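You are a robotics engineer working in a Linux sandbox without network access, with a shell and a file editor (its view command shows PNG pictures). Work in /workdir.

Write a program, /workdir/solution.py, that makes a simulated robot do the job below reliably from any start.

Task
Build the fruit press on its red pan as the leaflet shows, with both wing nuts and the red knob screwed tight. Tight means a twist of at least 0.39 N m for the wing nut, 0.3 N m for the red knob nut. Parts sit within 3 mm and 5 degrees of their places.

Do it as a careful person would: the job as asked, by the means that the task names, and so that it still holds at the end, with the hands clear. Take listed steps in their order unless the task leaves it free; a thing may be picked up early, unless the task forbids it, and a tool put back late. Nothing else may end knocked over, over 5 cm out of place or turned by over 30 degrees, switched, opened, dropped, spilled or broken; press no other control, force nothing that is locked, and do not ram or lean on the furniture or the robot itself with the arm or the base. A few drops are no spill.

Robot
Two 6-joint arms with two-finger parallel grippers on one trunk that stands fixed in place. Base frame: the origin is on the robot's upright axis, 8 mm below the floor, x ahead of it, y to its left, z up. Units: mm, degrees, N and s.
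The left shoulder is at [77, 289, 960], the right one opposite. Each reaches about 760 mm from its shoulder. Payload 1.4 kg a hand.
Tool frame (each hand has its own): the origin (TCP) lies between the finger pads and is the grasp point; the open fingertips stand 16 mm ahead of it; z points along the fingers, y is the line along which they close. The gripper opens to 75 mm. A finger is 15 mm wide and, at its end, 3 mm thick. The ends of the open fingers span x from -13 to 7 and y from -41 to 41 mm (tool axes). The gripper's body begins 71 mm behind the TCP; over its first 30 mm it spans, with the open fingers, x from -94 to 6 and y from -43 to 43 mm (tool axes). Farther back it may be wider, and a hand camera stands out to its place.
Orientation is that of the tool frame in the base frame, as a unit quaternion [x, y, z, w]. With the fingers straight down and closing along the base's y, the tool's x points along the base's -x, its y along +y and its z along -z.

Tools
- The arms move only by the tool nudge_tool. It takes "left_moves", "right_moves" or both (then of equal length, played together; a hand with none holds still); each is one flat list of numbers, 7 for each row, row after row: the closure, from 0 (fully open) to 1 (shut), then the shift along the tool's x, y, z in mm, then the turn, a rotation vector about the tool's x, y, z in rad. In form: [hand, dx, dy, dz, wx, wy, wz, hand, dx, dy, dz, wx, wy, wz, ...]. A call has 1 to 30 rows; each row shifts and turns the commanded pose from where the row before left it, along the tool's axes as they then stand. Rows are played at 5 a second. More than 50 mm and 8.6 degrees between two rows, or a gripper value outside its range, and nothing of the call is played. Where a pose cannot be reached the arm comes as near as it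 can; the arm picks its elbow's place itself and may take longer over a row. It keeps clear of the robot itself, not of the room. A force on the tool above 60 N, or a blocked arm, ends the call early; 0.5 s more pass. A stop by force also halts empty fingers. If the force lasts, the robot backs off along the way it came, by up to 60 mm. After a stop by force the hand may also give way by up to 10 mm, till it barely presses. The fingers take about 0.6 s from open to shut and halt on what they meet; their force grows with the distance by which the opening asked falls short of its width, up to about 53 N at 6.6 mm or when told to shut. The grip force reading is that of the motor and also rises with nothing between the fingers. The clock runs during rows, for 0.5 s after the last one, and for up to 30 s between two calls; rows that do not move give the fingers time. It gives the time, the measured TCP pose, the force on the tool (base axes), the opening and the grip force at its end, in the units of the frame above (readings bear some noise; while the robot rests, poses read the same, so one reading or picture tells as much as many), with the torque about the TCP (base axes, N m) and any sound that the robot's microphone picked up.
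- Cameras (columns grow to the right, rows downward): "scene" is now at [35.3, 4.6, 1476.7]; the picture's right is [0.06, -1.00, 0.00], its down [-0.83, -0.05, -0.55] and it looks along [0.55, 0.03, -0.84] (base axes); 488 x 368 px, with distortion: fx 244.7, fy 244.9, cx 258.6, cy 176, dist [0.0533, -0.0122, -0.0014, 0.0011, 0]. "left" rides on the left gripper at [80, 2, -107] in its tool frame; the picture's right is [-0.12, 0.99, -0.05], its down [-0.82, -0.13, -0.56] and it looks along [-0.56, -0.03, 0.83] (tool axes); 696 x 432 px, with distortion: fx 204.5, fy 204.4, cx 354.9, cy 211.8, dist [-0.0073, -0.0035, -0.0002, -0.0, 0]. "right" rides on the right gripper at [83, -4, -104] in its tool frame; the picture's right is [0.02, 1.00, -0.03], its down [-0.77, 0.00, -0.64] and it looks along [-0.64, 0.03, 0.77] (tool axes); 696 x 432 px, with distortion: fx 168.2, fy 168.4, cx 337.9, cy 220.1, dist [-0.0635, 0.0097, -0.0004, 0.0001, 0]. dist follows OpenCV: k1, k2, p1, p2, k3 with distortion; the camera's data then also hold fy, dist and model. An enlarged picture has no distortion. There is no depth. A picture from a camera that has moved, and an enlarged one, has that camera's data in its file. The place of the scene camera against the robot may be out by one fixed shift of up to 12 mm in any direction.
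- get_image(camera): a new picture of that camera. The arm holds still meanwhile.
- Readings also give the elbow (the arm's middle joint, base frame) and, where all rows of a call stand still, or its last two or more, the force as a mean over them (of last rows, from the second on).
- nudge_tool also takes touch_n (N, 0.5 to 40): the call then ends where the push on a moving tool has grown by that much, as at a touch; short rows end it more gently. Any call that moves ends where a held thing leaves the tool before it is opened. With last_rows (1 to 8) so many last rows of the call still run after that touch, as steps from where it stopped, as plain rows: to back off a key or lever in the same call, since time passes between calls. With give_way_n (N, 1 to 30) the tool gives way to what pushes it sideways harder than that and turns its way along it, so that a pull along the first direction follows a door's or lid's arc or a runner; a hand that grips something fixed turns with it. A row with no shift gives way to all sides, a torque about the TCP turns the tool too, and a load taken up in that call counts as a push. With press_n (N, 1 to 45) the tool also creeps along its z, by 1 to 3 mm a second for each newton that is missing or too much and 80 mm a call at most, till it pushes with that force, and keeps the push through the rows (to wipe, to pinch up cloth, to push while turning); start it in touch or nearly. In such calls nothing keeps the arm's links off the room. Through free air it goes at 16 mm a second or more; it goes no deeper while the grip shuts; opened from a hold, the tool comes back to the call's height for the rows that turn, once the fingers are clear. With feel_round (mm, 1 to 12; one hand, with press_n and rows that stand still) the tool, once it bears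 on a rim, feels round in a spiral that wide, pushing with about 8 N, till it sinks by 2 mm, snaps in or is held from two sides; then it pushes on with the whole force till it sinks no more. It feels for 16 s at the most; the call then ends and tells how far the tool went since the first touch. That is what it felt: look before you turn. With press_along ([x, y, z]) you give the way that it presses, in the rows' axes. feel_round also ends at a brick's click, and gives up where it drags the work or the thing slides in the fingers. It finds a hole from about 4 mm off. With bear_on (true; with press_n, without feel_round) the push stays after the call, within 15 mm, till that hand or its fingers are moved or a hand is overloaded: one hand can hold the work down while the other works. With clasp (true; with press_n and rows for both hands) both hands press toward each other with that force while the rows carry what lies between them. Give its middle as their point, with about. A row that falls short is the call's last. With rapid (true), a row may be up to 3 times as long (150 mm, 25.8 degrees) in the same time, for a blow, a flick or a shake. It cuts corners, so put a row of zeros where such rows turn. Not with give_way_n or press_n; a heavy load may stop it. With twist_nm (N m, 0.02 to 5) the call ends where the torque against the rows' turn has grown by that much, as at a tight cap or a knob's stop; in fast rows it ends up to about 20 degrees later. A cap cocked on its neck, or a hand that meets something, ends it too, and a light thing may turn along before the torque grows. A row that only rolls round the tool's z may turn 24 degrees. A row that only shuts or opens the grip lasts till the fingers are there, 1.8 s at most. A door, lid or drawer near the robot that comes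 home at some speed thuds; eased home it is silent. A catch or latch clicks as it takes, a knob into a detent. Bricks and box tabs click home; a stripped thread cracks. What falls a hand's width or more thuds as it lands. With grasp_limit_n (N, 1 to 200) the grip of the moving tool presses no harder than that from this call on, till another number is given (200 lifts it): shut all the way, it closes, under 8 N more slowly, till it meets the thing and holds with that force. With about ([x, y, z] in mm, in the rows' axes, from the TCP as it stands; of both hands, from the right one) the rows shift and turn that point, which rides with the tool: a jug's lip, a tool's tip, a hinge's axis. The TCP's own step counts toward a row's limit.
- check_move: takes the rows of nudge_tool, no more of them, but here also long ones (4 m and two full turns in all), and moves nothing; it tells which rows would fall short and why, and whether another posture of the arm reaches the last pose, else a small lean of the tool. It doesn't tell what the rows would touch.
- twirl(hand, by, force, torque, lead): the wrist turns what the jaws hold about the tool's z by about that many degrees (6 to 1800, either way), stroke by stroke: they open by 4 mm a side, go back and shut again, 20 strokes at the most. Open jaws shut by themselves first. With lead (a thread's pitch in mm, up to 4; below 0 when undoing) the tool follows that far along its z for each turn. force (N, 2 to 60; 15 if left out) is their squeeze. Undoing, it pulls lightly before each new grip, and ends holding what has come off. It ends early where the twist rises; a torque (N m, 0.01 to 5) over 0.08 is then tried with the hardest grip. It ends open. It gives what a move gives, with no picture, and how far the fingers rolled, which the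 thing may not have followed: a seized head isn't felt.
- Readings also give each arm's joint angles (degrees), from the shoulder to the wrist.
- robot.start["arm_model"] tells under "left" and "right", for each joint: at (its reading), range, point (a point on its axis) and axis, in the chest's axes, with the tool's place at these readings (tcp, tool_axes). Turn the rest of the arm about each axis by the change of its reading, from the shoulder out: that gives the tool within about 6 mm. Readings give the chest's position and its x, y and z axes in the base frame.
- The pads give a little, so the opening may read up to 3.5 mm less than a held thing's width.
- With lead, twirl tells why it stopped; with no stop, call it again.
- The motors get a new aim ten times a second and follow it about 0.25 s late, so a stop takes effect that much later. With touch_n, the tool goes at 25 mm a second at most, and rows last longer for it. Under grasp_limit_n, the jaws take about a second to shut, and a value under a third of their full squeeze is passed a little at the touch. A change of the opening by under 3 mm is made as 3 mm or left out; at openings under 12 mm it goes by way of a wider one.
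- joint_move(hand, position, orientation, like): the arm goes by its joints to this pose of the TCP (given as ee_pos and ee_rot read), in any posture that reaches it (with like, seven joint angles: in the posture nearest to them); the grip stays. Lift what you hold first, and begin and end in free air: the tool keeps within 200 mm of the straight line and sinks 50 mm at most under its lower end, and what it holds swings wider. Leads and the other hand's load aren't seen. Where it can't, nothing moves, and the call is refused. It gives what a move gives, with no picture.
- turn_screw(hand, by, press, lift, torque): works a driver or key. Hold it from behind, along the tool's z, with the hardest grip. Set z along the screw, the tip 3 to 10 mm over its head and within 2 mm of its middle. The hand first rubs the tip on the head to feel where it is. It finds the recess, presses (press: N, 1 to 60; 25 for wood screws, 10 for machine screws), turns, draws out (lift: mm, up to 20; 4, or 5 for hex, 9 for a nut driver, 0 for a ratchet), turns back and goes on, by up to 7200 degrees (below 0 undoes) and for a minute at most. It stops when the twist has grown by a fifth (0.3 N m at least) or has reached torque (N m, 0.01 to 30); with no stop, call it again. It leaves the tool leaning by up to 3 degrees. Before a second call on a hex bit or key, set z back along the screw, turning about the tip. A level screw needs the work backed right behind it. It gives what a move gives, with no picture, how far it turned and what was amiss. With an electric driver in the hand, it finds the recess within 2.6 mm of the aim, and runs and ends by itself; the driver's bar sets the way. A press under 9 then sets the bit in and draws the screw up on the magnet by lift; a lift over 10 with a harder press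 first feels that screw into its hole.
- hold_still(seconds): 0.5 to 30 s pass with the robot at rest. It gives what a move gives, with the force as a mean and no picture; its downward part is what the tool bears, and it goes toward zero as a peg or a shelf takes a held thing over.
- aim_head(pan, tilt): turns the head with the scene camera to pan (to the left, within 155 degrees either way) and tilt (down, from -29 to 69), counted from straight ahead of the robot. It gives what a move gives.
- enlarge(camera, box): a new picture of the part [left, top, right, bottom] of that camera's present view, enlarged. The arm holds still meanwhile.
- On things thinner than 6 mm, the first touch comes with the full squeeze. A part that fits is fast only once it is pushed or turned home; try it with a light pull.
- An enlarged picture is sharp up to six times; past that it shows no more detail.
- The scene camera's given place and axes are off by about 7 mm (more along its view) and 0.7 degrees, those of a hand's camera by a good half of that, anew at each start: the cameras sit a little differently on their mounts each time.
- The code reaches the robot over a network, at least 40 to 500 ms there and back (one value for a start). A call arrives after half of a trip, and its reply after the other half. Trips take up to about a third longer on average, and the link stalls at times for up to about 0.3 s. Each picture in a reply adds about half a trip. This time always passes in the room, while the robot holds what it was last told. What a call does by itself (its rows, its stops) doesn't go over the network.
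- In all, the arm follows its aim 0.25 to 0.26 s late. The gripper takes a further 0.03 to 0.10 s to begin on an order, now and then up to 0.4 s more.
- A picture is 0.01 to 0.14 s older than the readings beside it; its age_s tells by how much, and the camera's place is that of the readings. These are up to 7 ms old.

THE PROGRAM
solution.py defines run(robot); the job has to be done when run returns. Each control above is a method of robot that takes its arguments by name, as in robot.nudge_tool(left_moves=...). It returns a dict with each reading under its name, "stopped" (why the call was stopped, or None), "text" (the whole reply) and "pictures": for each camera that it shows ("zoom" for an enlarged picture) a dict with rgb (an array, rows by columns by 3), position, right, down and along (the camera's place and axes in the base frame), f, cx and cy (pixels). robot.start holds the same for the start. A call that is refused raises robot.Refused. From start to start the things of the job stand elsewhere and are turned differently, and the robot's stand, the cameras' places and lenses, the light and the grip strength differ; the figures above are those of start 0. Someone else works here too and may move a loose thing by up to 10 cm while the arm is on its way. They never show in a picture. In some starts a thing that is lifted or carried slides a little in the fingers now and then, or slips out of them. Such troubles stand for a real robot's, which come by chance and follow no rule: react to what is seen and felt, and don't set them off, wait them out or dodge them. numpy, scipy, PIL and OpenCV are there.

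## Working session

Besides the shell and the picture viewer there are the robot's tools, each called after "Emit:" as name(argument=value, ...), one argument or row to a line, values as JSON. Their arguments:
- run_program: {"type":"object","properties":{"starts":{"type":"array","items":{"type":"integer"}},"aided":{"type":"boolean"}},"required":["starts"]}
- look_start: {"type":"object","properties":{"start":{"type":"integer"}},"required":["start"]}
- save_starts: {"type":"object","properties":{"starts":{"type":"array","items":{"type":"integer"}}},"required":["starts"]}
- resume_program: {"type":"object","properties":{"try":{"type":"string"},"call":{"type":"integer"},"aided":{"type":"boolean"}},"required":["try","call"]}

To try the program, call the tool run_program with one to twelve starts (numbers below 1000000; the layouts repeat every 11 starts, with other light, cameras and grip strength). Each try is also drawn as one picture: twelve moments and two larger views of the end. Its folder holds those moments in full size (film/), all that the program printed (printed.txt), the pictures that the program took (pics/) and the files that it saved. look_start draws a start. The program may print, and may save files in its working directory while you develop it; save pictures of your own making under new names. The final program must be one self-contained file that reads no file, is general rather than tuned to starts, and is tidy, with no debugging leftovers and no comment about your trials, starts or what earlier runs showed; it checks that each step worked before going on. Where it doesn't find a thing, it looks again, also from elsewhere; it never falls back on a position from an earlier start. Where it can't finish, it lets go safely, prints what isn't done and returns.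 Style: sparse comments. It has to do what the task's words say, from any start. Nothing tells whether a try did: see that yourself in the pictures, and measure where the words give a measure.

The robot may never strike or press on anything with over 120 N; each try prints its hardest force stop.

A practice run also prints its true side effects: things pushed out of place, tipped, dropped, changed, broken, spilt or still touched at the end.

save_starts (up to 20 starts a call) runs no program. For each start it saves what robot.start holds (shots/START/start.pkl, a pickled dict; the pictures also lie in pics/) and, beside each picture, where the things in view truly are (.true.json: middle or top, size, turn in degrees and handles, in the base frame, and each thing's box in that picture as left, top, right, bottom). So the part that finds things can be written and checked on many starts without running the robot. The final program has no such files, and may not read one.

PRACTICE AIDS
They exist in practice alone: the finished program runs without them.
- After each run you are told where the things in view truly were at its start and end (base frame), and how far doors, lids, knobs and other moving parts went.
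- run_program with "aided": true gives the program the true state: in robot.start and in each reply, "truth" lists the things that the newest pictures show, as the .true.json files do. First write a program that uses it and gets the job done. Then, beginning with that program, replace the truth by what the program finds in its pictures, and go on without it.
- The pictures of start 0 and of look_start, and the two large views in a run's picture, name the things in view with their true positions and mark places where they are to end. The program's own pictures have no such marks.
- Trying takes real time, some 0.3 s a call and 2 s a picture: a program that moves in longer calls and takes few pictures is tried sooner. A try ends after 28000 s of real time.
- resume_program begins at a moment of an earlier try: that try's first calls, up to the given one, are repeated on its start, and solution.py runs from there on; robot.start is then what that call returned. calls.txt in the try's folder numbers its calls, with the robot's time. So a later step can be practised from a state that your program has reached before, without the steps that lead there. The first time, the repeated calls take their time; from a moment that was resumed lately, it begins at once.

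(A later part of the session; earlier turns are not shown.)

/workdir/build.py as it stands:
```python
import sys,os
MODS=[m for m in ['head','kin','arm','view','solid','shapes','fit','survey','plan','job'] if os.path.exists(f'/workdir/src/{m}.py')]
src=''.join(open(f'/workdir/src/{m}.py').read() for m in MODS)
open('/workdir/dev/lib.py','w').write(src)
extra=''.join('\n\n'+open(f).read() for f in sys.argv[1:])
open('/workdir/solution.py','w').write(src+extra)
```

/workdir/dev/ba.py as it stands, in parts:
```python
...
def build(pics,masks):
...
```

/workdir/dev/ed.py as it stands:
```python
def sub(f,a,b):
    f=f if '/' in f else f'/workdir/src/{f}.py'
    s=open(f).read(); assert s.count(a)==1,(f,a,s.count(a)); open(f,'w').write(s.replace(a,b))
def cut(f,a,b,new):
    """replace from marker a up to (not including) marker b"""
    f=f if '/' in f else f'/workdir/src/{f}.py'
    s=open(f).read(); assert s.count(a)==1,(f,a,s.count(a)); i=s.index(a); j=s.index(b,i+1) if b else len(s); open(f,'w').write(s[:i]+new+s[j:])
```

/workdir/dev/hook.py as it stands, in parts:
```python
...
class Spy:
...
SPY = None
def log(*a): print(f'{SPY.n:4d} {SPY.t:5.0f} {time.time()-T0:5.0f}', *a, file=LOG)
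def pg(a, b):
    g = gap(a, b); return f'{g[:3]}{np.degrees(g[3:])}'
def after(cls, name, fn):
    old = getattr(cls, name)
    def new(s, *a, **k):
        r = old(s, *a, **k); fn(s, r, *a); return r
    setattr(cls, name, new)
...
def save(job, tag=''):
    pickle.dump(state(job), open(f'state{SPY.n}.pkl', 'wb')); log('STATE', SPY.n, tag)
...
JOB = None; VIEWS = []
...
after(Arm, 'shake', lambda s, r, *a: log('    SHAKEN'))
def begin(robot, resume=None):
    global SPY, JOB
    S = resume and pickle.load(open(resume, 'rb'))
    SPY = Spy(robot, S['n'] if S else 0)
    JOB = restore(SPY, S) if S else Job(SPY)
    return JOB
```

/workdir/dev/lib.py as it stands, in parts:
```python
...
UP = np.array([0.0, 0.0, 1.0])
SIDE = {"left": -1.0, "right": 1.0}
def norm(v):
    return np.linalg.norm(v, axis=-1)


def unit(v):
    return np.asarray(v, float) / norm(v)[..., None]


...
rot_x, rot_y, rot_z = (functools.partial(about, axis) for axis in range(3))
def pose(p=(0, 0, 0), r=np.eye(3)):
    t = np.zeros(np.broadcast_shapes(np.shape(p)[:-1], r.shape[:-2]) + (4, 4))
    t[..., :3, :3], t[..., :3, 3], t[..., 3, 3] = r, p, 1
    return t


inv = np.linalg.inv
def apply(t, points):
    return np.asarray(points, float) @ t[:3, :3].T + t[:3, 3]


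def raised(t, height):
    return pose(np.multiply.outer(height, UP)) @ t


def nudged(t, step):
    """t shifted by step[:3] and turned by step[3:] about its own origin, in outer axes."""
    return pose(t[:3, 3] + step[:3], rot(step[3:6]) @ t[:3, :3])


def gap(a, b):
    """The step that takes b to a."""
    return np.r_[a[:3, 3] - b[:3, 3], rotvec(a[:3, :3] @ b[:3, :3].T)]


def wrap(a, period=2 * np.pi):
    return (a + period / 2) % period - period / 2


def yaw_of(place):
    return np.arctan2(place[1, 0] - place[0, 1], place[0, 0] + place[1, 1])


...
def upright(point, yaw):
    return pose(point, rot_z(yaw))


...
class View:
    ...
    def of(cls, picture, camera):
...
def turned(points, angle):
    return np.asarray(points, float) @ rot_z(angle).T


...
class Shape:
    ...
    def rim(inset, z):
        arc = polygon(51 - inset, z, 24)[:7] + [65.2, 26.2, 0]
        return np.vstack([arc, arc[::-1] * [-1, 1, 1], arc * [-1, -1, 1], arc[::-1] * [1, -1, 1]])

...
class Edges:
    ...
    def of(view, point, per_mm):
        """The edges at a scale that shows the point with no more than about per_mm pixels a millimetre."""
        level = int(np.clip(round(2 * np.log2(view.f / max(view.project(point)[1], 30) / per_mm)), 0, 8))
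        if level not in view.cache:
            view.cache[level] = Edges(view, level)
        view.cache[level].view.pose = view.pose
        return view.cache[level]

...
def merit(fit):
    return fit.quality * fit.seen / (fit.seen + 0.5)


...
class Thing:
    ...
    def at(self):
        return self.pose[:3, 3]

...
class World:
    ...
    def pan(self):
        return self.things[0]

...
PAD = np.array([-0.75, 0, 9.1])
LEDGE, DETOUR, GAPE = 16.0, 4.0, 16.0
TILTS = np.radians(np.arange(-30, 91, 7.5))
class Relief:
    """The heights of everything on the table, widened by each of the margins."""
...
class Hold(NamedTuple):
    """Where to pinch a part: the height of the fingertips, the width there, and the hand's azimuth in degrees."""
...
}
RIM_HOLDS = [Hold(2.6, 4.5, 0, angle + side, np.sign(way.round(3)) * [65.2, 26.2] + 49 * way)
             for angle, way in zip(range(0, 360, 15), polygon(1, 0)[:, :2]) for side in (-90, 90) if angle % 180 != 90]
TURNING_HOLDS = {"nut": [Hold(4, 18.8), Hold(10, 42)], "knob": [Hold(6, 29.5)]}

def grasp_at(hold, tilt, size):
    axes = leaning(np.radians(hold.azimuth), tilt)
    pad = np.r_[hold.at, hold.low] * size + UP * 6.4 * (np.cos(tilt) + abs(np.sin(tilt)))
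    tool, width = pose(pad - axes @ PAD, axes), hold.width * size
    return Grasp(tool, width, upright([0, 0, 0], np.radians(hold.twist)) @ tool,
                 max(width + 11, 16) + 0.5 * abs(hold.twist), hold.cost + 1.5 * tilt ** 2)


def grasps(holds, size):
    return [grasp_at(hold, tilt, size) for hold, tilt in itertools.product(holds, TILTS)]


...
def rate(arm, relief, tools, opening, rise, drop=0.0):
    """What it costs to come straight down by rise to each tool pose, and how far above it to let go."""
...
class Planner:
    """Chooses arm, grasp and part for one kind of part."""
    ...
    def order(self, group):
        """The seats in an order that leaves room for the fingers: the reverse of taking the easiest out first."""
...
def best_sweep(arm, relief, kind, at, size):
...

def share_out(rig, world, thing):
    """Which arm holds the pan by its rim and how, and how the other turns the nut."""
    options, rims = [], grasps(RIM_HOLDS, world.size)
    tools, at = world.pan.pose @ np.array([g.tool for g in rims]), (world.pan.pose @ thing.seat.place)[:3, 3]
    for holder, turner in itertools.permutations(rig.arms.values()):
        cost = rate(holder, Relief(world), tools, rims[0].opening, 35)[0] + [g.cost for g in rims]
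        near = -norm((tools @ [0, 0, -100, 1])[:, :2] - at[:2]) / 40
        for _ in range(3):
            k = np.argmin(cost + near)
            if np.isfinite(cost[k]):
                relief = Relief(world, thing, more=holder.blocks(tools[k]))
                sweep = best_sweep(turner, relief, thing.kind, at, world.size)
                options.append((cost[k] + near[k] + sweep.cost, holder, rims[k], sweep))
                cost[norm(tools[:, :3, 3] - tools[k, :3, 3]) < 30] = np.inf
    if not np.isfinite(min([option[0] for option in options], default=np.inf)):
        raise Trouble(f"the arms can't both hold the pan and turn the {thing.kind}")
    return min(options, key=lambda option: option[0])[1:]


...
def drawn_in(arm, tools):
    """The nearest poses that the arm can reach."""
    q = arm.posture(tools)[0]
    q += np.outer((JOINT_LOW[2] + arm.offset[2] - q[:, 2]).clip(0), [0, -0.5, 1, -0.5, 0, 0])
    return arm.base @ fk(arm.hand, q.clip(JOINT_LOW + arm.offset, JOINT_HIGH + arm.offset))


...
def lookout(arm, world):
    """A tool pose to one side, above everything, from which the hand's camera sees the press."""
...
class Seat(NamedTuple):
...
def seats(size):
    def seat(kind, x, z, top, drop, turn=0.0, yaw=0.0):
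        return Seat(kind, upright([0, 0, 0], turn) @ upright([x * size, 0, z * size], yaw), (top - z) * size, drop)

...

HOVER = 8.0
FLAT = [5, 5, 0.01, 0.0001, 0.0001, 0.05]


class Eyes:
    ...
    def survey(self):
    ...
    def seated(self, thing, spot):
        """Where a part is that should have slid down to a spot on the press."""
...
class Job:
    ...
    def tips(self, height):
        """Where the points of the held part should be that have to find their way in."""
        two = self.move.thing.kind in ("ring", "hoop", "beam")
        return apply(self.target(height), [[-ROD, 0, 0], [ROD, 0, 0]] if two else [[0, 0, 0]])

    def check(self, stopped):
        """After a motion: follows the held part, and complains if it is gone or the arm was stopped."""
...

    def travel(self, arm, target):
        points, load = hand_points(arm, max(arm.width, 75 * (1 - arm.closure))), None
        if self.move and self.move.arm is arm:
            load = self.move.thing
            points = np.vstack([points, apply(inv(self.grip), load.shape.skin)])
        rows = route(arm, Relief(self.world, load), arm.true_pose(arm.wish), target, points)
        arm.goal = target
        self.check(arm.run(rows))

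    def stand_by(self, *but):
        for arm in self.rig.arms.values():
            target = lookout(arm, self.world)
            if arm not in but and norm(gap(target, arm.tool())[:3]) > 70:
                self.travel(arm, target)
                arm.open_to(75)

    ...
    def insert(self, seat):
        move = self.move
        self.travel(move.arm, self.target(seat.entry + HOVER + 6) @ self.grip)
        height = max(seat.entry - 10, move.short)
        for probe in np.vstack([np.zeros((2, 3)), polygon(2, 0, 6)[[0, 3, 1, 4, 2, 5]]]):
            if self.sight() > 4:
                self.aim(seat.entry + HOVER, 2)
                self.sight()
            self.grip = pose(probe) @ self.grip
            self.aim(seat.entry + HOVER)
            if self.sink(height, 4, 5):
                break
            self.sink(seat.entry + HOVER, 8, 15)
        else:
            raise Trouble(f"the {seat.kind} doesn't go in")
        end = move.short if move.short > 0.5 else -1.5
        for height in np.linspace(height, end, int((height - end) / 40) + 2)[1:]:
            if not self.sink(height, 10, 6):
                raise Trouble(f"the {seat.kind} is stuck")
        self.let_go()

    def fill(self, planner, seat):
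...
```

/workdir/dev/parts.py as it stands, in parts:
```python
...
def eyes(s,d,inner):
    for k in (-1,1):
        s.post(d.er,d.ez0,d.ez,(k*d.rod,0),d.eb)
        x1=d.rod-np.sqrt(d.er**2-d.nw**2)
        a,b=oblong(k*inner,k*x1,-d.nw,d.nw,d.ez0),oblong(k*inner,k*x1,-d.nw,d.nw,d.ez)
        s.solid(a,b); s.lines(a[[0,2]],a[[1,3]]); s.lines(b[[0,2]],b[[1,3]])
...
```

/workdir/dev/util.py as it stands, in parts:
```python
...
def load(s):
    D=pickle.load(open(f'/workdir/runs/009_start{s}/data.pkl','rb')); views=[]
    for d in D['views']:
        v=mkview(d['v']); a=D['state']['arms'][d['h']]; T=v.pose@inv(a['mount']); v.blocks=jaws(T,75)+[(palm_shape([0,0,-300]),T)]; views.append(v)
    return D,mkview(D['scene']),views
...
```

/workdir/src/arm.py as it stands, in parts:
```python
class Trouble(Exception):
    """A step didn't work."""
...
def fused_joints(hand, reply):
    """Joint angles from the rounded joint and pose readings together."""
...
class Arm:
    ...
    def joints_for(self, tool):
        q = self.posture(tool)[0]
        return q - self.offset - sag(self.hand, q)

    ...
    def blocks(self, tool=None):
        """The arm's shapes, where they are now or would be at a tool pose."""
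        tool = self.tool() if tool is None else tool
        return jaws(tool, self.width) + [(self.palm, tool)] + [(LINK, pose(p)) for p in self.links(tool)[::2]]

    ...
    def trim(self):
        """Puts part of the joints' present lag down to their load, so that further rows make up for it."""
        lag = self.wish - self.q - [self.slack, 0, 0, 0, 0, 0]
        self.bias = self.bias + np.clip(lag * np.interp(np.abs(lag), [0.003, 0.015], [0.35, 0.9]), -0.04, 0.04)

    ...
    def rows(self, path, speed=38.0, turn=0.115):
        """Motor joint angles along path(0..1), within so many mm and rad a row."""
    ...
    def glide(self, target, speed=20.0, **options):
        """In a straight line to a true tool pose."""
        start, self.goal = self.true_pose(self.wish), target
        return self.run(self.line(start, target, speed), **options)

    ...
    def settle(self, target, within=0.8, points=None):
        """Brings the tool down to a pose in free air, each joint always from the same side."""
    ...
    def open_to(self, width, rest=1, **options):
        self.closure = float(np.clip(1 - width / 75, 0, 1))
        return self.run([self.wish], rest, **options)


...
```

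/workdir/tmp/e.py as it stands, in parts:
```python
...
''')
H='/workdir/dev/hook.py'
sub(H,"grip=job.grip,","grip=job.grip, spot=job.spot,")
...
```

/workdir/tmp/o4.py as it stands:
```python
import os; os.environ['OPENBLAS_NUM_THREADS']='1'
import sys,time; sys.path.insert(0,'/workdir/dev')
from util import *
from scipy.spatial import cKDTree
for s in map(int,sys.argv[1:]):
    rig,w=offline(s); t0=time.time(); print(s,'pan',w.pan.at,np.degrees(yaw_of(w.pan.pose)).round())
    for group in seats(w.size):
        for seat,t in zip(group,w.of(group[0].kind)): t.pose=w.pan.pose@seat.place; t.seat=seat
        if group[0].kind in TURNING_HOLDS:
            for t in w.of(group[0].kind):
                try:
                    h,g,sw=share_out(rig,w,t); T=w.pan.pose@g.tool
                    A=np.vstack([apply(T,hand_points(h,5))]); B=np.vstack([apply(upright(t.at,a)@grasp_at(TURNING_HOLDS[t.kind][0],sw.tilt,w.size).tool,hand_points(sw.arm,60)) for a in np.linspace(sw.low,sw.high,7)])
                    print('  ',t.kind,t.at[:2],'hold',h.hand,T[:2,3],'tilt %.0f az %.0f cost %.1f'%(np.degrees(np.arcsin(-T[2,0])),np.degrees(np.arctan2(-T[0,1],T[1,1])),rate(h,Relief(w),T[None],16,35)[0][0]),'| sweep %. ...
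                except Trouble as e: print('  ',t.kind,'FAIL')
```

```bash
cd /workdir && cat > tmp/e2.py <<'E'
import sys; sys.path.insert(0,'/workdir/dev')
from ed import *
cut('plan','RIM_HOLDS = ','TURNING_HOLDS =','')
sub('plan','''def share_out(''','''def rim_grasps(size):
    """Tool poses in the pan's frame that pinch its rim."""
    tools = []
    for angle, side, tilt, lean in itertools.product(np.radians(np.arange(5, 360, 10)), (-90, 90), TILTS[2:12], (0.1, 0.25, 0.4)):
        way = rot_z(angle)[0] * [1, -1, 0]
        spot = upright((np.sign(way) * [65.2, 26.2, 0] + 48.5 * way) * size + 2.6 * UP, angle)
        tools.append(spot @ pose(r=rot_y(lean)) @ grasp_at(Hold(0, 0, 0, side), tilt, size).tool)
    return np.array(tools)


def share_out(''')
cut('plan','''    options, rims = ''','''    if not np.isfinite(min([option''','''    options, tools, at = [], world.pan.pose @ rim_grasps(world.size), (world.pan.pose @ thing.seat.place)[:3, 3]
    for holder, turner in itertools.permutations(rig.arms.values()):
        cost = rate(holder, Relief(world), raised(tools, 9 * np.abs(tools[:, 2, 1])), 24, 35)[0] + 8 * np.abs(tools[:, 2, 1])
        cost -= norm((tools @ [0, 0, -100, 1])[:, :2] - at[:2]) / 40
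        for _ in range(4):
            k = cost.argmin()
            if np.isfinite(cost[k]):
                relief = Relief(world, thing, more=holder.blocks(tools[k]))
                sweep = best_sweep(turner, relief, thing.kind, at, world.size)
                options.append((cost[k] + sweep.cost, holder, inv(world.pan.pose) @ tools[k], sweep))
                cost[norm(tools[:, :3, 3] - tools[k, :3, 3]) < 20] = np.inf
''')
sub('/workdir/tmp/o4.py','T=w.pan.pose@g.tool','T=w.pan.pose@g')
sub('/workdir/tmp/o4.py',"rate(h,Relief(w),T[None],16,35)[0][0]),","rate(h,Relief(w),raised(T,[9*abs(T[2,1])]),24,35)[0][0]),'lean %.2f'%T[2,1],")
E
python3 tmp/e2.py && python3 build.py; python3 tmp/o4.py 0 1 2 3 4 5 > tmp/x1 & python3 tmp/o4.py 6 7 8 9 10 > tmp/x2; wait; cat tmp/x1 tmp/x2
```

```text
0 pan [571.   81.1 762.3] 84.0
   nut [561.1  -6.8] hold left [504.8 165.4] tilt 45 az -101 cost 2.4 lean 0.10 | sweep 5.1 [ 52.5 -15.   75. ] gap 92 1s
   nut [581.  168.9] hold right [622.5 -24.8] tilt 45 az 49 cost 2.2 lean 0.10 | sweep 5.1 [ 52.5 285.  375. ] gap 120 2s
   knob [571.   81.1] hold right [487.6  13.6] tilt 45 az 89 cost 2.2 lean -0.10 | sweep 5.5 [ 60. 285. 375.] gap 54 3s
1 pan [ 388.6 -153.8  765.7] 84.0
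   nut [ 379.4 -245. ] hold left [328. -51.] tilt 52 az -121 cost 2.2 lean 0.10 | sweep 2.3 [ 15. -80. 100.] gap 114 2s
   nut [397.8 -62.7] hold right [ 439.9 -268.4] tilt 22 az 39 cost 0.7 lean 0.25 | sweep 4.3 [ 30. 265. 355.] gap 144 3s
   knob [ 388.6 -153.8] hold left [322.9 -58.5] tilt 52 az -111 cost 2.2 lean 0.10 | sweep 3.6 [ 37.5 -35.   85. ] gap 104 5s
2 pan [498.7 -99.8 747.2] 104.0
   nut [ 519.7 -187. ] hold left [539.5  14.4] tilt 36 az -41 cost 0.7 lean -0.25 | sweep 4.1 [ 22.5 -30.   60. ] gap 131 1s
   nut [477.7 -12.6] hold right [ 584.5 -182.8] tilt 45 az 69 cost 2.2 lean 0.10 | sweep 4.3 [ 30. 275. 365.] gap 129 3s
   knob [498.7 -99.8] hold left [539.5  14.4] tilt 36 az -41 cost 0.7 lean -0.25 | sweep 4.2 [ 52.5 -35.   85. ] gap 99 4s
3 pan [555.1 143.7 741.8] 111.0
   nut [589.4  55.3] hold left [450.9 209. ] tilt 45 az -94 cost 2.2 lean 0.10 | sweep 6.5 [75. -5. 85.] gap 87 1s
   nut [520.8 232. ] hold right [505.6  36.7] tilt 41 az 116 cost 0.7 lean -0.39 | sweep 4.1 [ 22.5 -45.   45. ] gap 140 2s
   knob [555.1 143.7] hold right [505.6  36.7] tilt 41 az 116 cost 0.7 lean -0.39 | sweep 4.6 [ 60. 285. 405.] gap 62 3s
4 pan [451.1 -59.5 758.1] 91.0
   nut [ 452.7 -149.3] hold left [510.5  48.3] tilt 22 az -44 cost 0.7 lean -0.25 | sweep 4.0 [ 15. -25.  65.] gap 130 2s
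   nut [449.5  30.3] hold right [ 513.5 -165.8] tilt 29 az 46 cost 0.7 lean 0.25 | sweep 4.3 [ 30. 275. 365.] gap 140 3s
   knob [451.1 -59.5] hold left [510.5  48.3] tilt 22 az -44 cost 0.7 lean -0.25 | sweep 4.2 [ 52.5 -30.   90. ] gap 107 4s
5 pan [ 501.8 -160.4  743.7] 100.0
   nut [ 518.3 -251.8] hold left [414.  -77.2] tilt 52 az -105 cost 2.2 lean 0.10 | sweep 4.1 [ 22.5 -40.   50. ] gap 119 1s
   nut [485.3 -69. ] hold right [ 582.5 -259. ] tilt 36 az 55 cost 1.0 lean 0.25 | sweep 4.8 [ 45. 270. 360.] gap 154 3s
   knob [ 501.8 -160.4] hold left [411.2 -86. ] tilt 52 az -95 cost 2.2 lean 0.10 | sweep 4.3 [ 52.5 -40.   80. ] gap 67 4s
6 pan [425.4 -85.8 761.5] 106.0
   nut [ 451.7 -176. ] hold left [468.   28.6] tilt 45 az -49 cost 2.2 lean -0.10 | sweep 4.0 [ 15. -40.  50.] gap 133 1s
   nut [399.1   4.4] hold right [ 522.8 -159.4] tilt 45 az 81 cost 2.2 lean 0.10 | sweep 4.1 [ 22.5 275.  365. ] gap 135 3s
   knob [425.4 -85.8] hold left [326.2 -21.4] tilt 45 az -89 cost 2.2 lean 0.10 | sweep 3.8 [ 45. -30.  90.] gap 78 4s
7 pan [550.1 118.6 762.4] 104.0
   nut [571.9  31.6] hold left [582.7 237.4] tilt 29 az -31 cost 0.7 lean -0.25 | sweep 5.5 [ 60. -10.  80.] gap 139 1s
   nut [528.3 205.7] hold right [494.8  24.9] tilt 45 az 109 cost 2.2 lean -0.10 | sweep 4.2 [ 22.5 305.  395. ] gap 114 2s
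   knob [550.1 118.6] hold right [494.8  24.9] tilt 45 az 109 cost 2.2 lean -0.10 | sweep 4.6 [ 60. 280. 400.] gap 54 3s
8 pan [580.8 123.7 763.6] 97.0
   nut [591.3  31.7] hold left [634.7 234.4] tilt 45 az -48 cost 2.2 lean -0.10 | sweep 6.0 [ 67.5 -15.   75. ] gap 127 1s
   nut [570.2 215.7] hold right [511.6  35.5] tilt 45 az 102 cost 2.2 lean -0.10 | sweep 4.5 [ 37.5 300.  390. ] gap 108 2s
   knob [580.8 123.7] hold right [511.6  35.5] tilt 45 az 102 cost 2.2 lean -0.10 | sweep 5.5 [ 60. 290. 380.] gap 75 3s
9 pan [491.7 154.  766.9] 93.0
   nut [496.4  66.1] hold left [545.3 262.4] tilt 29 az -42 cost 0.7 lean -0.25 | sweep 5.1 [ 52.5 -10.   80. ] gap 136 1s
   nut [487.  241.9] hold right [429.   57.7] tilt 52 az 118 cost 2.2 lean -0.10 | sweep 4.0 [ 15. 310. 400.] gap 128 3s
   knob [491.7 154. ] hold right [424.4  65.2] tilt 52 az 108 cost 2.2 lean -0.10 | sweep 4.1 [ 45. 280. 400.] gap 85 4s
10 pan [560.2 133.7 765.9] 85.0
   nut [552.6  45.2] hold left [631.8 227.9] tilt 45 az -60 cost 2.2 lean -0.10 | sweep 5.5 [ 60. -15.  75.] gap 125 1s
   nut [567.7 222.3] hold right [478.2  63.7] tilt 45 az 90 cost 2.2 lean -0.10 | sweep 4.8 [ 37.5 290.  380. ] gap 97 2s
   knob [560.2 133.7] hold right [478.2  63.7] tilt 45 az 90 cost 2.2 lean -0.10 | sweep 4.8 [ 45. 295. 385.] gap 78 3s
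```

```bash
cd /workdir && cat > tmp/e3.py <<'E'
import sys; sys.path.insert(0,'/workdir/dev')
from ed import *
cut('plan','def rim_grasps(','    if not np.isfinite(min([option','''def rim_grasps(size):
    """Tool poses in the pan's frame that pinch the round corners of its rim."""
    angles = np.radians(np.arange(5, 360, 10))
    ways = rot_z(angles)[..., 0]
    spots = upright((np.sign(ways) * [65.2, 26.2, 0] + 48.5 * ways) * size + 3.3 * UP, angles) @ pose(r=rot_y(0.11))
    return np.vstack([spots @ grasp_at(Hold(0, 0, 0, side), tilt, size).tool for side in (-90, 90) for tilt in TILTS])


def share_out(rig, world, thing):
    """Which arm holds the pan by its rim and how, and how the other turns the nut."""
    options, tools, at = [], world.pan.pose @ rim_grasps(world.size), (world.pan.pose @ thing.seat.place)[:3, 3]
    for holder, turner in itertools.permutations(rig.arms.values()):
        cost = rate(holder, Relief(world), tools, RIM_GAPE, 35)[0] - norm((tools @ [0, 0, -100, 1])[:, :2] - at[:2]) / 40
        for _ in range(4):
            k = cost.argmin()
            if np.isfinite(cost[k]):
                relief = Relief(world, thing, more=holder.blocks(tools[k]))
                sweep = best_sweep(turner, relief, thing.kind, at, world.size)
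                options.append((cost[k] + sweep.cost, holder, inv(world.pan.pose) @ tools[k], sweep))
                cost[norm(tools[:, :3, 3] - tools[k, :3, 3]) < 20] = np.inf
''')
sub('plan','LEDGE, DETOUR, GAPE = 16.0, 4.0, 16.0','LEDGE, DETOUR, GAPE, RIM_GAPE = 16.0, 4.0, 16.0, 22.0')
sub('/workdir/tmp/o4.py',"raised(T,[9*abs(T[2,1])]),24","T[None],22")
sub('job','''    def travel(self, arm, target):''','''    def travel(self, arm, target, more=()):''')
sub('job','''Relief(self.world, load), arm''','''Relief(self.world, load, more=more), arm''')
sub('job','''        end = move.short if move.short > 0.5 else -1.5
''','''        end = THREAD.get(seat.kind, move.short if move.short > 0.5 else -1.5)
''')
sub('job','''        height = max(seat.entry - 10, move.short)
''','''        height = max(seat.entry - 10, move.short, THREAD.get(seat.kind, 0))
''')
sub('job','''HOVER = 8.0
''','''HOVER = 8.0
THREAD = {"nut": 5.0, "knob": 5.0}
''')
sub('/workdir/build.py',"'job']","'job','screw','main']")
E
python3 tmp/e3.py; cat > src/screw.py <<'E'


PITCH = 1.25
TIGHT = {"nut": 0.62, "knob": 0.52}
SNUG = 0.15
QUARTER = np.pi / 2


class Screwing:
    """One hand holds the pan while the other turns a nut down, stroke by stroke."""

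    def __init__(self, job, thing):
        self.job, self.world, self.thing = job, job.world, thing
        self.holder, self.rim, self.sweep = share_out(job.rig, job.world, thing)
        self.arm = self.sweep.arm
        self.grasps = [grasp_at(hold, self.sweep.tilt, job.world.size) for hold in TURNING_HOLDS[thing.kind]]
        self.azimuth, self.grasp = self.next_grip()
        self.idle = []

    def next_grip(self):
        """Where the next stroke begins; a wing nut is taken by its hub or, a quarter turn on, by its wing tips."""
        if self.thing.kind != "nut":
            return self.sweep.high, self.grasps[0]
        quarters, rest = divmod(self.sweep.high + 0.08 - yaw_of(self.thing.pose), QUARTER)
        return self.sweep.high - max(rest - 0.08, 0), self.grasps[int(quarters) % 2]

    def tool(self):
        return upright(self.thing.at, self.azimuth) @ self.grasp.tool

    def swing(self, azimuth, rest=1, **options):
        """Swings the hand round the nut."""
        arm, angle, axis = self.arm, azimuth - self.azimuth, pose(self.thing.at)
        self.azimuth = azimuth
        back = lambda s: axis @ upright([0, 0, 0], (s - 1) * angle) @ inv(axis) @ self.tool()
        stray = gap(arm.goal, back(0))
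        arm.goal = self.tool()
        return arm.run(arm.rows(lambda s: arm.joints_for(nudged(back(s), (1 - s) * stray)), turn=0.128), rest, **options)

    def follow(self):
        """The shut jaws tell where the nut is and how far it has turned."""
        tool = self.arm.tool()
        across = unit(tool[:3, 1] * [1, 1, 0])
        return (apply(tool, PAD) - self.thing.at) @ across * across, wrap(np.arctan2(-across[0], across[1]) - self.azimuth)

    def twist(self):
        arm = self.arm
        return arm.torque[2] + np.cross(arm.tool()[:3, 3] - self.thing.at, arm.force)[2] / 1000

    def look(self):
        fit = self.job.eyes.seated(self.thing, self.thing.seat.place)
        if merit(fit) < 0.2:
            raise Trouble(f"the {self.thing.kind} can't be seen on its thread")
        self.thing.pose = upright(fit.pose[:3, 3], yaw_of(fit.pose))

    def hold_pan(self):
        job, arm = self.job, self.holder
        arm.open_to(RIM_GAPE)
        job.travel(arm, raised(self.world.pan.pose @ self.rim, 25))
        arm.settle(arm.goal, 1.5)
        arm.trim()
        job.check(arm.glide(self.world.pan.pose @ self.rim, 8))
        arm.open_to(0, 3)
        if not 1.2 < arm.width < 9:
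            raise Trouble("the fingers have missed the pan's rim")

    def stroke(self):
        """Takes the nut and turns it; tells whether it is tight."""
        arm, thing, low = self.arm, self.thing, self.sweep.low
        start, self.grasp = self.next_grip()
        self.job.check(self.swing(start))
        arm.trim()
        arm.open_to(0, 2)
        if abs(arm.width + 0.5 - self.grasp.width) > 3.5:
            return None
        thing.pose = pose(0.7 * self.follow()[0]) @ thing.pose
        twist = 0.0
        while self.azimuth > low + 0.02 and twist < TIGHT[thing.kind]:
            if twist < SNUG and not self.snug:
                if self.swing(low, 2, twist_nm=0.3):
                    self.azimuth += self.follow()[1]
                    twist = SNUG
                    continue
            else:
                self.job.check(self.swing(max(low, self.azimuth - np.clip((TIGHT[thing.kind] - twist) / 2.5, 0.06, 0.17)), 3))
            self.idle.append(self.twist())
            twist = self.twist() - np.clip(np.median(self.idle[:7]), 0, 0.25)
        self.snug = twist >= SNUG
        shift, lag = self.follow()
        turned_by = self.azimuth + lag - start
        thing.pose = nudged(thing.pose, np.r_[0.7 * shift + UP * PITCH * turned_by / (2 * np.pi), 0, 0, turned_by])
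        return twist >= TIGHT[thing.kind]

    def run(self):
        job, arm, gape = self.job, self.arm, self.grasps[-1].width + GAPE
        self.snug = False
        job.stand_by(self.holder)
        self.hold_pan()
        arm.open_to(gape)
        job.travel(arm, raised(self.tool(), 28), self.holder.blocks())
        self.look()
        arm.settle(raised(self.tool(), 22), 1.2)
        job.check(arm.glide(self.tool(), 8))
        for count in range(1, 45):
            tight = self.stroke()
            arm.open_to(gape, 1)
            if tight:
                break
            if tight is None or count % 5 == 0:
                self.look()
        job.check(arm.glide(drawn_in(arm, raised(arm.goal, [35]))[0], 10))
        job.travel(arm, lookout(arm, self.world), self.holder.blocks())
        self.holder.open_to(RIM_GAPE, 2)
        job.check(self.holder.glide(raised(self.holder.goal, 25), 10))
E
python3 build.py; python3 tmp/o4.py 0 1 2 3 4 5 > tmp/x1 & python3 tmp/o4.py 6 7 8 9 10 > tmp/x2; wait; cat tmp/x1 tmp/x2 | cut -c1-140
```

```text
0 pan [571.   81.1 762.3] 84.0
   nut [561.1  -6.8] hold left [504.7 165.4] tilt 45 az -101 cost 2.4 lean 0.11 | sweep 5.1 [ 52.5 -15.   75. ] gap 92 1s
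   nut [581.  168.9] hold right [622.6 -24.9] tilt 45 az 49 cost 2.2 lean 0.11 | sweep 5.1 [ 52.5 285.  375. ] gap 121 2s
   knob [571.   81.1] hold right [487.5  13.6] tilt 45 az 89 cost 2.2 lean -0.11 | sweep 5.5 [ 60. 285. 375.] gap 53 3s
1 pan [ 388.6 -153.8  765.7] 84.0
   nut [ 379.4 -245. ] hold left [469.1 -65.8] tilt 45 az -71 cost 2.2 lean -0.11 | sweep 2.3 [ 15. -80. 100.] gap 127 1s
   nut [397.8 -62.7] hold right [ 449.7 -256.2] tilt 45 az 59 cost 2.2 lean 0.11 | sweep 4.3 [ 30. 265. 355.] gap 129 3s
   knob [ 388.6 -153.8] hold left [472.4 -74.3] tilt 45 az -81 cost 2.2 lean -0.11 | sweep 3.6 [ 37.5 -35.   85. ] gap 94 4s
2 pan [498.7 -99.8 747.2] 104.0
   nut [ 519.7 -187. ] hold left [544.4   7.7] tilt 45 az -51 cost 2.2 lean -0.11 | sweep 4.1 [ 22.5 -30.   60. ] gap 121 1s
   nut [477.7 -12.6] hold right [ 585.  -182.1] tilt 37 az 69 cost 2.2 lean 0.11 | sweep 4.3 [ 30. 275. 365.] gap 123 2s
   knob [498.7 -99.8] hold left [550.3   1. ] tilt 45 az -61 cost 2.2 lean -0.11 | sweep 4.2 [ 52.5 -35.   85. ] gap 88 3s
3 pan [555.1 143.7 741.8] 111.0
   nut [589.4  55.3] hold left [579.9 267.2] tilt 45 az -34 cost 2.2 lean -0.11 | sweep 6.5 [75. -5. 85.] gap 126 1s
   nut [520.8 232. ] hold right [527.9  21.4] tilt 30 az -24 cost 2.2 lean 0.11 | sweep 4.1 [ 22.5 -45.   45. ] gap 100 2s
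   knob [555.1 143.7] hold right [526.3  22.3] tilt 45 az -24 cost 2.2 lean 0.11 | sweep 4.8 [ 45. 295. 385.] gap 69 3s
4 pan [451.1 -59.5 758.1] 91.0
   nut [ 452.7 -149.3] hold left [513.5  42.6] tilt 45 az -54 cost 2.2 lean -0.11 | sweep 4.0 [ 15. -25.  65.] gap 124 1s
   nut [449.5  30.3] hold right [ 376.1 -139. ] tilt 52 az 96 cost 2.2 lean -0.11 | sweep 4.3 [ 30. 275. 365.] gap 121 2s
   knob [451.1 -59.5] hold left [523.5  27.8] tilt 45 az -74 cost 2.2 lean -0.11 | sweep 4.2 [ 52.5 -30.   90. ] gap 89 3s
5 pan [ 501.8 -160.4  743.7] 100.0
   nut [ 518.3 -251.8] hold left [411. -86.] tilt 52 az -95 cost 2.2 lean 0.11 | sweep 4.1 [ 22.5 -40.   50. ] gap 114 1s
   nut [485.3 -69. ] hold right [ 585.7 -251.1] tilt 45 az 65 cost 2.2 lean 0.11 | sweep 4.8 [ 45. 270. 360.] gap 138 2s
   knob [ 501.8 -160.4] hold left [411. -86.] tilt 52 az -95 cost 2.2 lean 0.11 | sweep 4.3 [ 52.5 -40.   80. ] gap 66 3s
6 pan [425.4 -85.8 761.5] 106.0
   nut [ 451.7 -176. ] hold left [468.1  28.7] tilt 45 az -49 cost 2.2 lean -0.11 | sweep 4.0 [ 15. -40.  50.] gap 133 1s
   nut [399.1   4.4] hold right [ 524.9 -140.9] tilt 45 az 101 cost 2.6 lean 0.11 | sweep 4.1 [ 22.5 275.  365. ] gap 126 2s
   knob [425.4 -85.8] hold left [474.5  21.9] tilt 45 az -59 cost 2.2 lean -0.11 | sweep 3.8 [ 45. -30.  90.] gap 100 4s
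7 pan [550.1 118.6 762.4] 104.0
   nut [571.9  31.6] hold left [457.1 175.9] tilt 52 az -81 cost 2.2 lean 0.11 | sweep 5.5 [ 60. -10.  80.] gap 84 1s
   nut [528.3 205.7] hold right [494.7  24.9] tilt 45 az 109 cost 2.2 lean -0.11 | sweep 4.2 [ 22.5 305.  395. ] gap 113 2s
   knob [550.1 118.6] hold right [494.7  24.9] tilt 45 az 109 cost 2.2 lean -0.11 | sweep 4.6 [ 60. 280. 400.] gap 53 3s
8 pan [580.8 123.7 763.6] 97.0
   nut [591.3  31.7] hold left [634.8 234.5] tilt 45 az -48 cost 2.2 lean -0.11 | sweep 6.0 [ 67.5 -15.   75. ] gap 128 1s
   nut [570.2 215.7] hold right [515.2  27.1] tilt 45 az 112 cost 2.2 lean -0.11 | sweep 4.5 [ 37.5 300.  390. ] gap 116 2s
   knob [580.8 123.7] hold right [515.2  27.1] tilt 45 az 112 cost 2.2 lean -0.11 | sweep 5.5 [ 60. 290. 380.] gap 86 3s
9 pan [491.7 154.  766.9] 93.0
   nut [496.4  66.1] hold left [555.  249.7] tilt 45 az -62 cost 2.2 lean -0.11 | sweep 5.1 [ 52.5 -10.   80. ] gap 119 1s
   nut [487.  241.9] hold right [428.9  57.7] tilt 52 az 118 cost 2.2 lean -0.11 | sweep 4.0 [ 15. 310. 400.] gap 128 2s
   knob [491.7 154. ] hold right [424.3  65.1] tilt 52 az 108 cost 2.2 lean -0.11 | sweep 4.1 [ 45. 280. 400.] gap 84 3s
10 pan [560.2 133.7 765.9] 85.0
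   nut [552.6  45.2] hold left [631.5 228.5] tilt 52 az -60 cost 12.0 lean -0.11 | sweep 5.5 [ 60. -15.  75.] gap 135 1s
   nut [567.7 222.3] hold right [483.9  46.3] tilt 52 az 110 cost 12.0 lean -0.11 | sweep 4.8 [ 37.5 290.  380. ] gap 117 2s
   knob [560.2 133.7] hold right [480.3  54.4] tilt 52 az 100 cost 12.0 lean -0.11 | sweep 4.6 [ 60. 280. 400.] gap 42 3s
```

```bash
cd /workdir && cat > tmp/e4.py <<'E'
import sys; sys.path.insert(0,'/workdir/dev')
from ed import *
H='/workdir/dev/hook.py'
sub(H,'''def begin(robot, resume=None):
    global SPY, JOB
    S = resume and pickle.load(open(resume, 'rb'))
''','''def tr(name): return [(t['centre'], t.get('yaw')) for t in SPY.truth or [] if name in t['name']]
after(Screwing, '__init__', lambda s, r, *a: log('SCREW', s.thing.kind, s.arm.hand, np.degrees(s.sweep[2:])))
after(Screwing, 'hold_pan', lambda s, r: log('    held', s.holder.width, pg(s.holder.goal, s.holder.tool()), s.holder.force))
after(Screwing, 'swing', lambda s, r, *a: log(f'    swing {np.degrees(s.azimuth):.0f}', pg(s.arm.goal, s.arm.tool()), s.arm.force, f'tw {s.twist():.2f} w', s.arm.width, 'H', gap(s.holder.goal, s.holder.tool())[[0, 1, 5]] * [1, 1, 57.3]))
after(Screwing, 'stroke', lambda s, r, *a: log('  STROKE', r, pg(inv(s.world.pan.pose) @ s.thing.pose, s.thing.seat.place)))
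after(Screwing, 'look', lambda s, r: log('    pan', tr('pan')))
def begin(robot, resume=None):
    global SPY, JOB
    import glob
    S = resume and pickle.load(open(resume, 'rb'))
    if not S and robot.start['time_s'] > 1:
        for p in sorted(glob.glob('/workdir/runs/*/state*.pkl'), reverse=True):
            S = pickle.load(open(p, 'rb'))
            if all(np.abs(a['q'] - fused_joints(h, robot.start)).max() < 1e-4 for h, a in S['arms'].items()): break
        else: raise SystemExit('no state')
''')
E
python3 tmp/e4.py; cat > tmp/t12.py <<'E'
def run(robot):
    job=begin(robot); w=job.world
    try:
        if not w.things: job.eyes.survey(); save(job)
        for group in seats(w.size):
            kind=group[0].kind; P=Planner(job.rig,w,kind)
            group=[s for s in group if not any(t.seat and np.allclose(t.seat.place,s.place) for t in w.of(kind))]
            for seat in P.order(group):
                job.fill(P,seat); save(job)
                if kind in TIGHT:
                    Screwing(job,[t for t in w.of(kind) if t.seat is seat][0]).run(); save(job)
        job.stand_by()
    except Exception as e:
        log(traceback.format_exc()); print(repr(e)); save(job)
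E
python3 build.py dev/hook.py tmp/t12.py
```

```text
(no output)
```

Emit:
resume_program(
  try="016_start4",
  call=454,
  aided=true,
)

```text
start 4: the program crashed; ended at 887 s after 0 calls; force stops 0; side effects: none; picture: runs/021_start4/film.png
truly, at the start (base frame, mm): press pan middle [446.0, -61.0, 841.0], turned -89.0 degrees; foot ring middle [283.0, 207.0, 763.0], turned 96.0 degrees; oak stave middle [444.0, -282.0, 802.0], turned 95.0 degrees; oak stave middle [422.0, -335.0, 802.0], turned 99.0 degrees; oak stave middle [454.0, -396.0, 802.0], turned 95.0 degrees; oak stave middle [578.0, -409.0, 797.0], turned -60.0 degrees; oak stave middle [487.0, -403.0, 802.0], turned 117.0 degrees; oak stave middle [482.0, -326.0, 802.0], turned 80.0 degrees; oak stave middle [567.0, -345.0, 797.0], turned -55.0 degrees; oak stave middle [619.0, -358.0, 797.0], turned -83.0 degrees; long sleeve middle [388.0, -261.0, 785.0], turned 15.0 degrees; short sleeve middle [412.0, -396.0, 776.0], turned 53.0 degrees; long sleeve middle [366.0, -304.0, 785.0], turned 15.0 degrees; short sleeve middle [388.0, -450.0, 776.0], turned -96.0 degrees; top hoop middle [439.0, 200.0, 763.0], turned 94.0 degrees; press plate middle [294.0, -309.0, 817.0], turned 65.0 degrees
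truly, at the end (base frame, mm): press pan middle [446.0, -61.0, 841.0], turned -89.0 degrees; foot ring middle [455.0, -61.0, 775.0], turned 91.0 degrees; oak stave middle [402.0, -62.0, 818.0], turned 91.0 degrees; oak stave middle [419.0, -100.0, 818.0], turned -44.0 degrees; oak stave middle [508.0, -61.0, 818.0], turned -89.0 degrees; oak stave middle [417.0, -25.0, 818.0], turned 46.0 degrees; oak stave middle [492.0, -23.0, 818.0], turned 136.0 degrees; oak stave middle [456.0, -114.0, 818.0], turned -179.0 degrees; oak stave middle [454.0, -8.0, 818.0], turned 1.0 degrees; oak stave middle [494.0, -98.0, 818.0], turned 46.0 degrees; long sleeve middle [454.0, 28.0, 809.0], turned 46.0 degrees; short sleeve middle [456.0, -151.0, 878.0], turned 154.0 degrees; long sleeve middle [456.0, -151.0, 809.0], turned 19.0 degrees; short sleeve middle [454.0, 29.0, 878.0], turned -78.0 degrees; top hoop middle [454.0, -61.0, 848.0], turned 91.0 degrees; press plate middle [455.0, -60.0, 830.0], turned 55.0 degrees
no state
```

```bash
cd /workdir && python3 - <<'E'
import sys; sys.path.insert(0,'/workdir/dev')
from ed import *
H='/workdir/dev/hook.py'
cut(H,"        for p in sorted(glob","    SPY = Spy(robot, S","""        Q = {h: fused_joints(h, robot.start) for h in SIDE}
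        A = [pickle.load(open(p, 'rb')) for p in sorted(glob.glob('/workdir/runs/*/state*.pkl'), reverse=True)]
        D = [max(np.abs(a['q'] - Q[h]).max() for h, a in S['arms'].items()) for S in A]; S = A[np.argmin(D)]
        print('state', S['n'], min(D)); assert min(D) < 0.01
""")
E
python3 build.py dev/hook.py tmp/t12.py; du -sh runs/016_start4/state454.pkl
```

```text
32K	runs/016_start4/state454.pkl
```

Emit:
resume_program(
  try="016_start4",
  call=454,
  aided=true,
)

```text
start 4: the program ran to its end; ended at 1282 s after 165 calls; force stops 0; side effects: fp pan is still touched; picture: runs/022_start4/film.png
truly, at the start (base frame, mm): press pan middle [446.0, -61.0, 841.0], turned -89.0 degrees; foot ring middle [283.0, 207.0, 763.0], turned 96.0 degrees; oak stave middle [444.0, -282.0, 802.0], turned 95.0 degrees; oak stave middle [422.0, -335.0, 802.0], turned 99.0 degrees; oak stave middle [454.0, -396.0, 802.0], turned 95.0 degrees; oak stave middle [578.0, -409.0, 797.0], turned -60.0 degrees; oak stave middle [487.0, -403.0, 802.0], turned 117.0 degrees; oak stave middle [482.0, -326.0, 802.0], turned 80.0 degrees; oak stave middle [567.0, -345.0, 797.0], turned -55.0 degrees; oak stave middle [619.0, -358.0, 797.0], turned -83.0 degrees; long sleeve middle [388.0, -261.0, 785.0], turned 15.0 degrees; short sleeve middle [412.0, -396.0, 776.0], turned 53.0 degrees; long sleeve middle [366.0, -304.0, 785.0], turned 15.0 degrees; short sleeve middle [388.0, -450.0, 776.0], turned -96.0 degrees; top hoop middle [439.0, 200.0, 763.0], turned 94.0 degrees; press plate middle [294.0, -309.0, 817.0], turned 65.0 degrees
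truly, at the end (base frame, mm): press pan middle [477.0, -96.0, 841.0], turned -66.0 degrees; foot ring middle [486.0, -92.0, 775.0], turned 114.0 degrees; oak stave middle [437.0, -114.0, 818.0], turned 114.0 degrees; oak stave middle [467.0, -142.0, 818.0], turned -21.0 degrees; oak stave middle [534.0, -71.0, 818.0], turned -66.0 degrees; oak stave middle [440.0, -75.0, 818.0], turned 69.0 degrees; oak stave middle [505.0, -43.0, 818.0], turned 159.0 degrees; oak stave middle [507.0, -141.0, 818.0], turned -156.0 degrees; oak stave middle [465.0, -47.0, 818.0], turned 24.0 degrees; oak stave middle [536.0, -111.0, 818.0], turned 69.0 degrees; long sleeve middle [449.0, -11.0, 809.0], turned 68.0 degrees; short sleeve middle [521.0, -175.0, 878.0], turned 177.0 degrees; long sleeve middle [521.0, -175.0, 809.0], turned 42.0 degrees; short sleeve middle [450.0, -10.0, 878.0], turned -55.0 degrees; top hoop middle [485.0, -93.0, 848.0], turned 114.0 degrees; press plate middle [484.0, -92.0, 830.0], turned 78.0 degrees
state 454 0.0010075331449365121
Trouble("the nut can't be seen on its thread")
```

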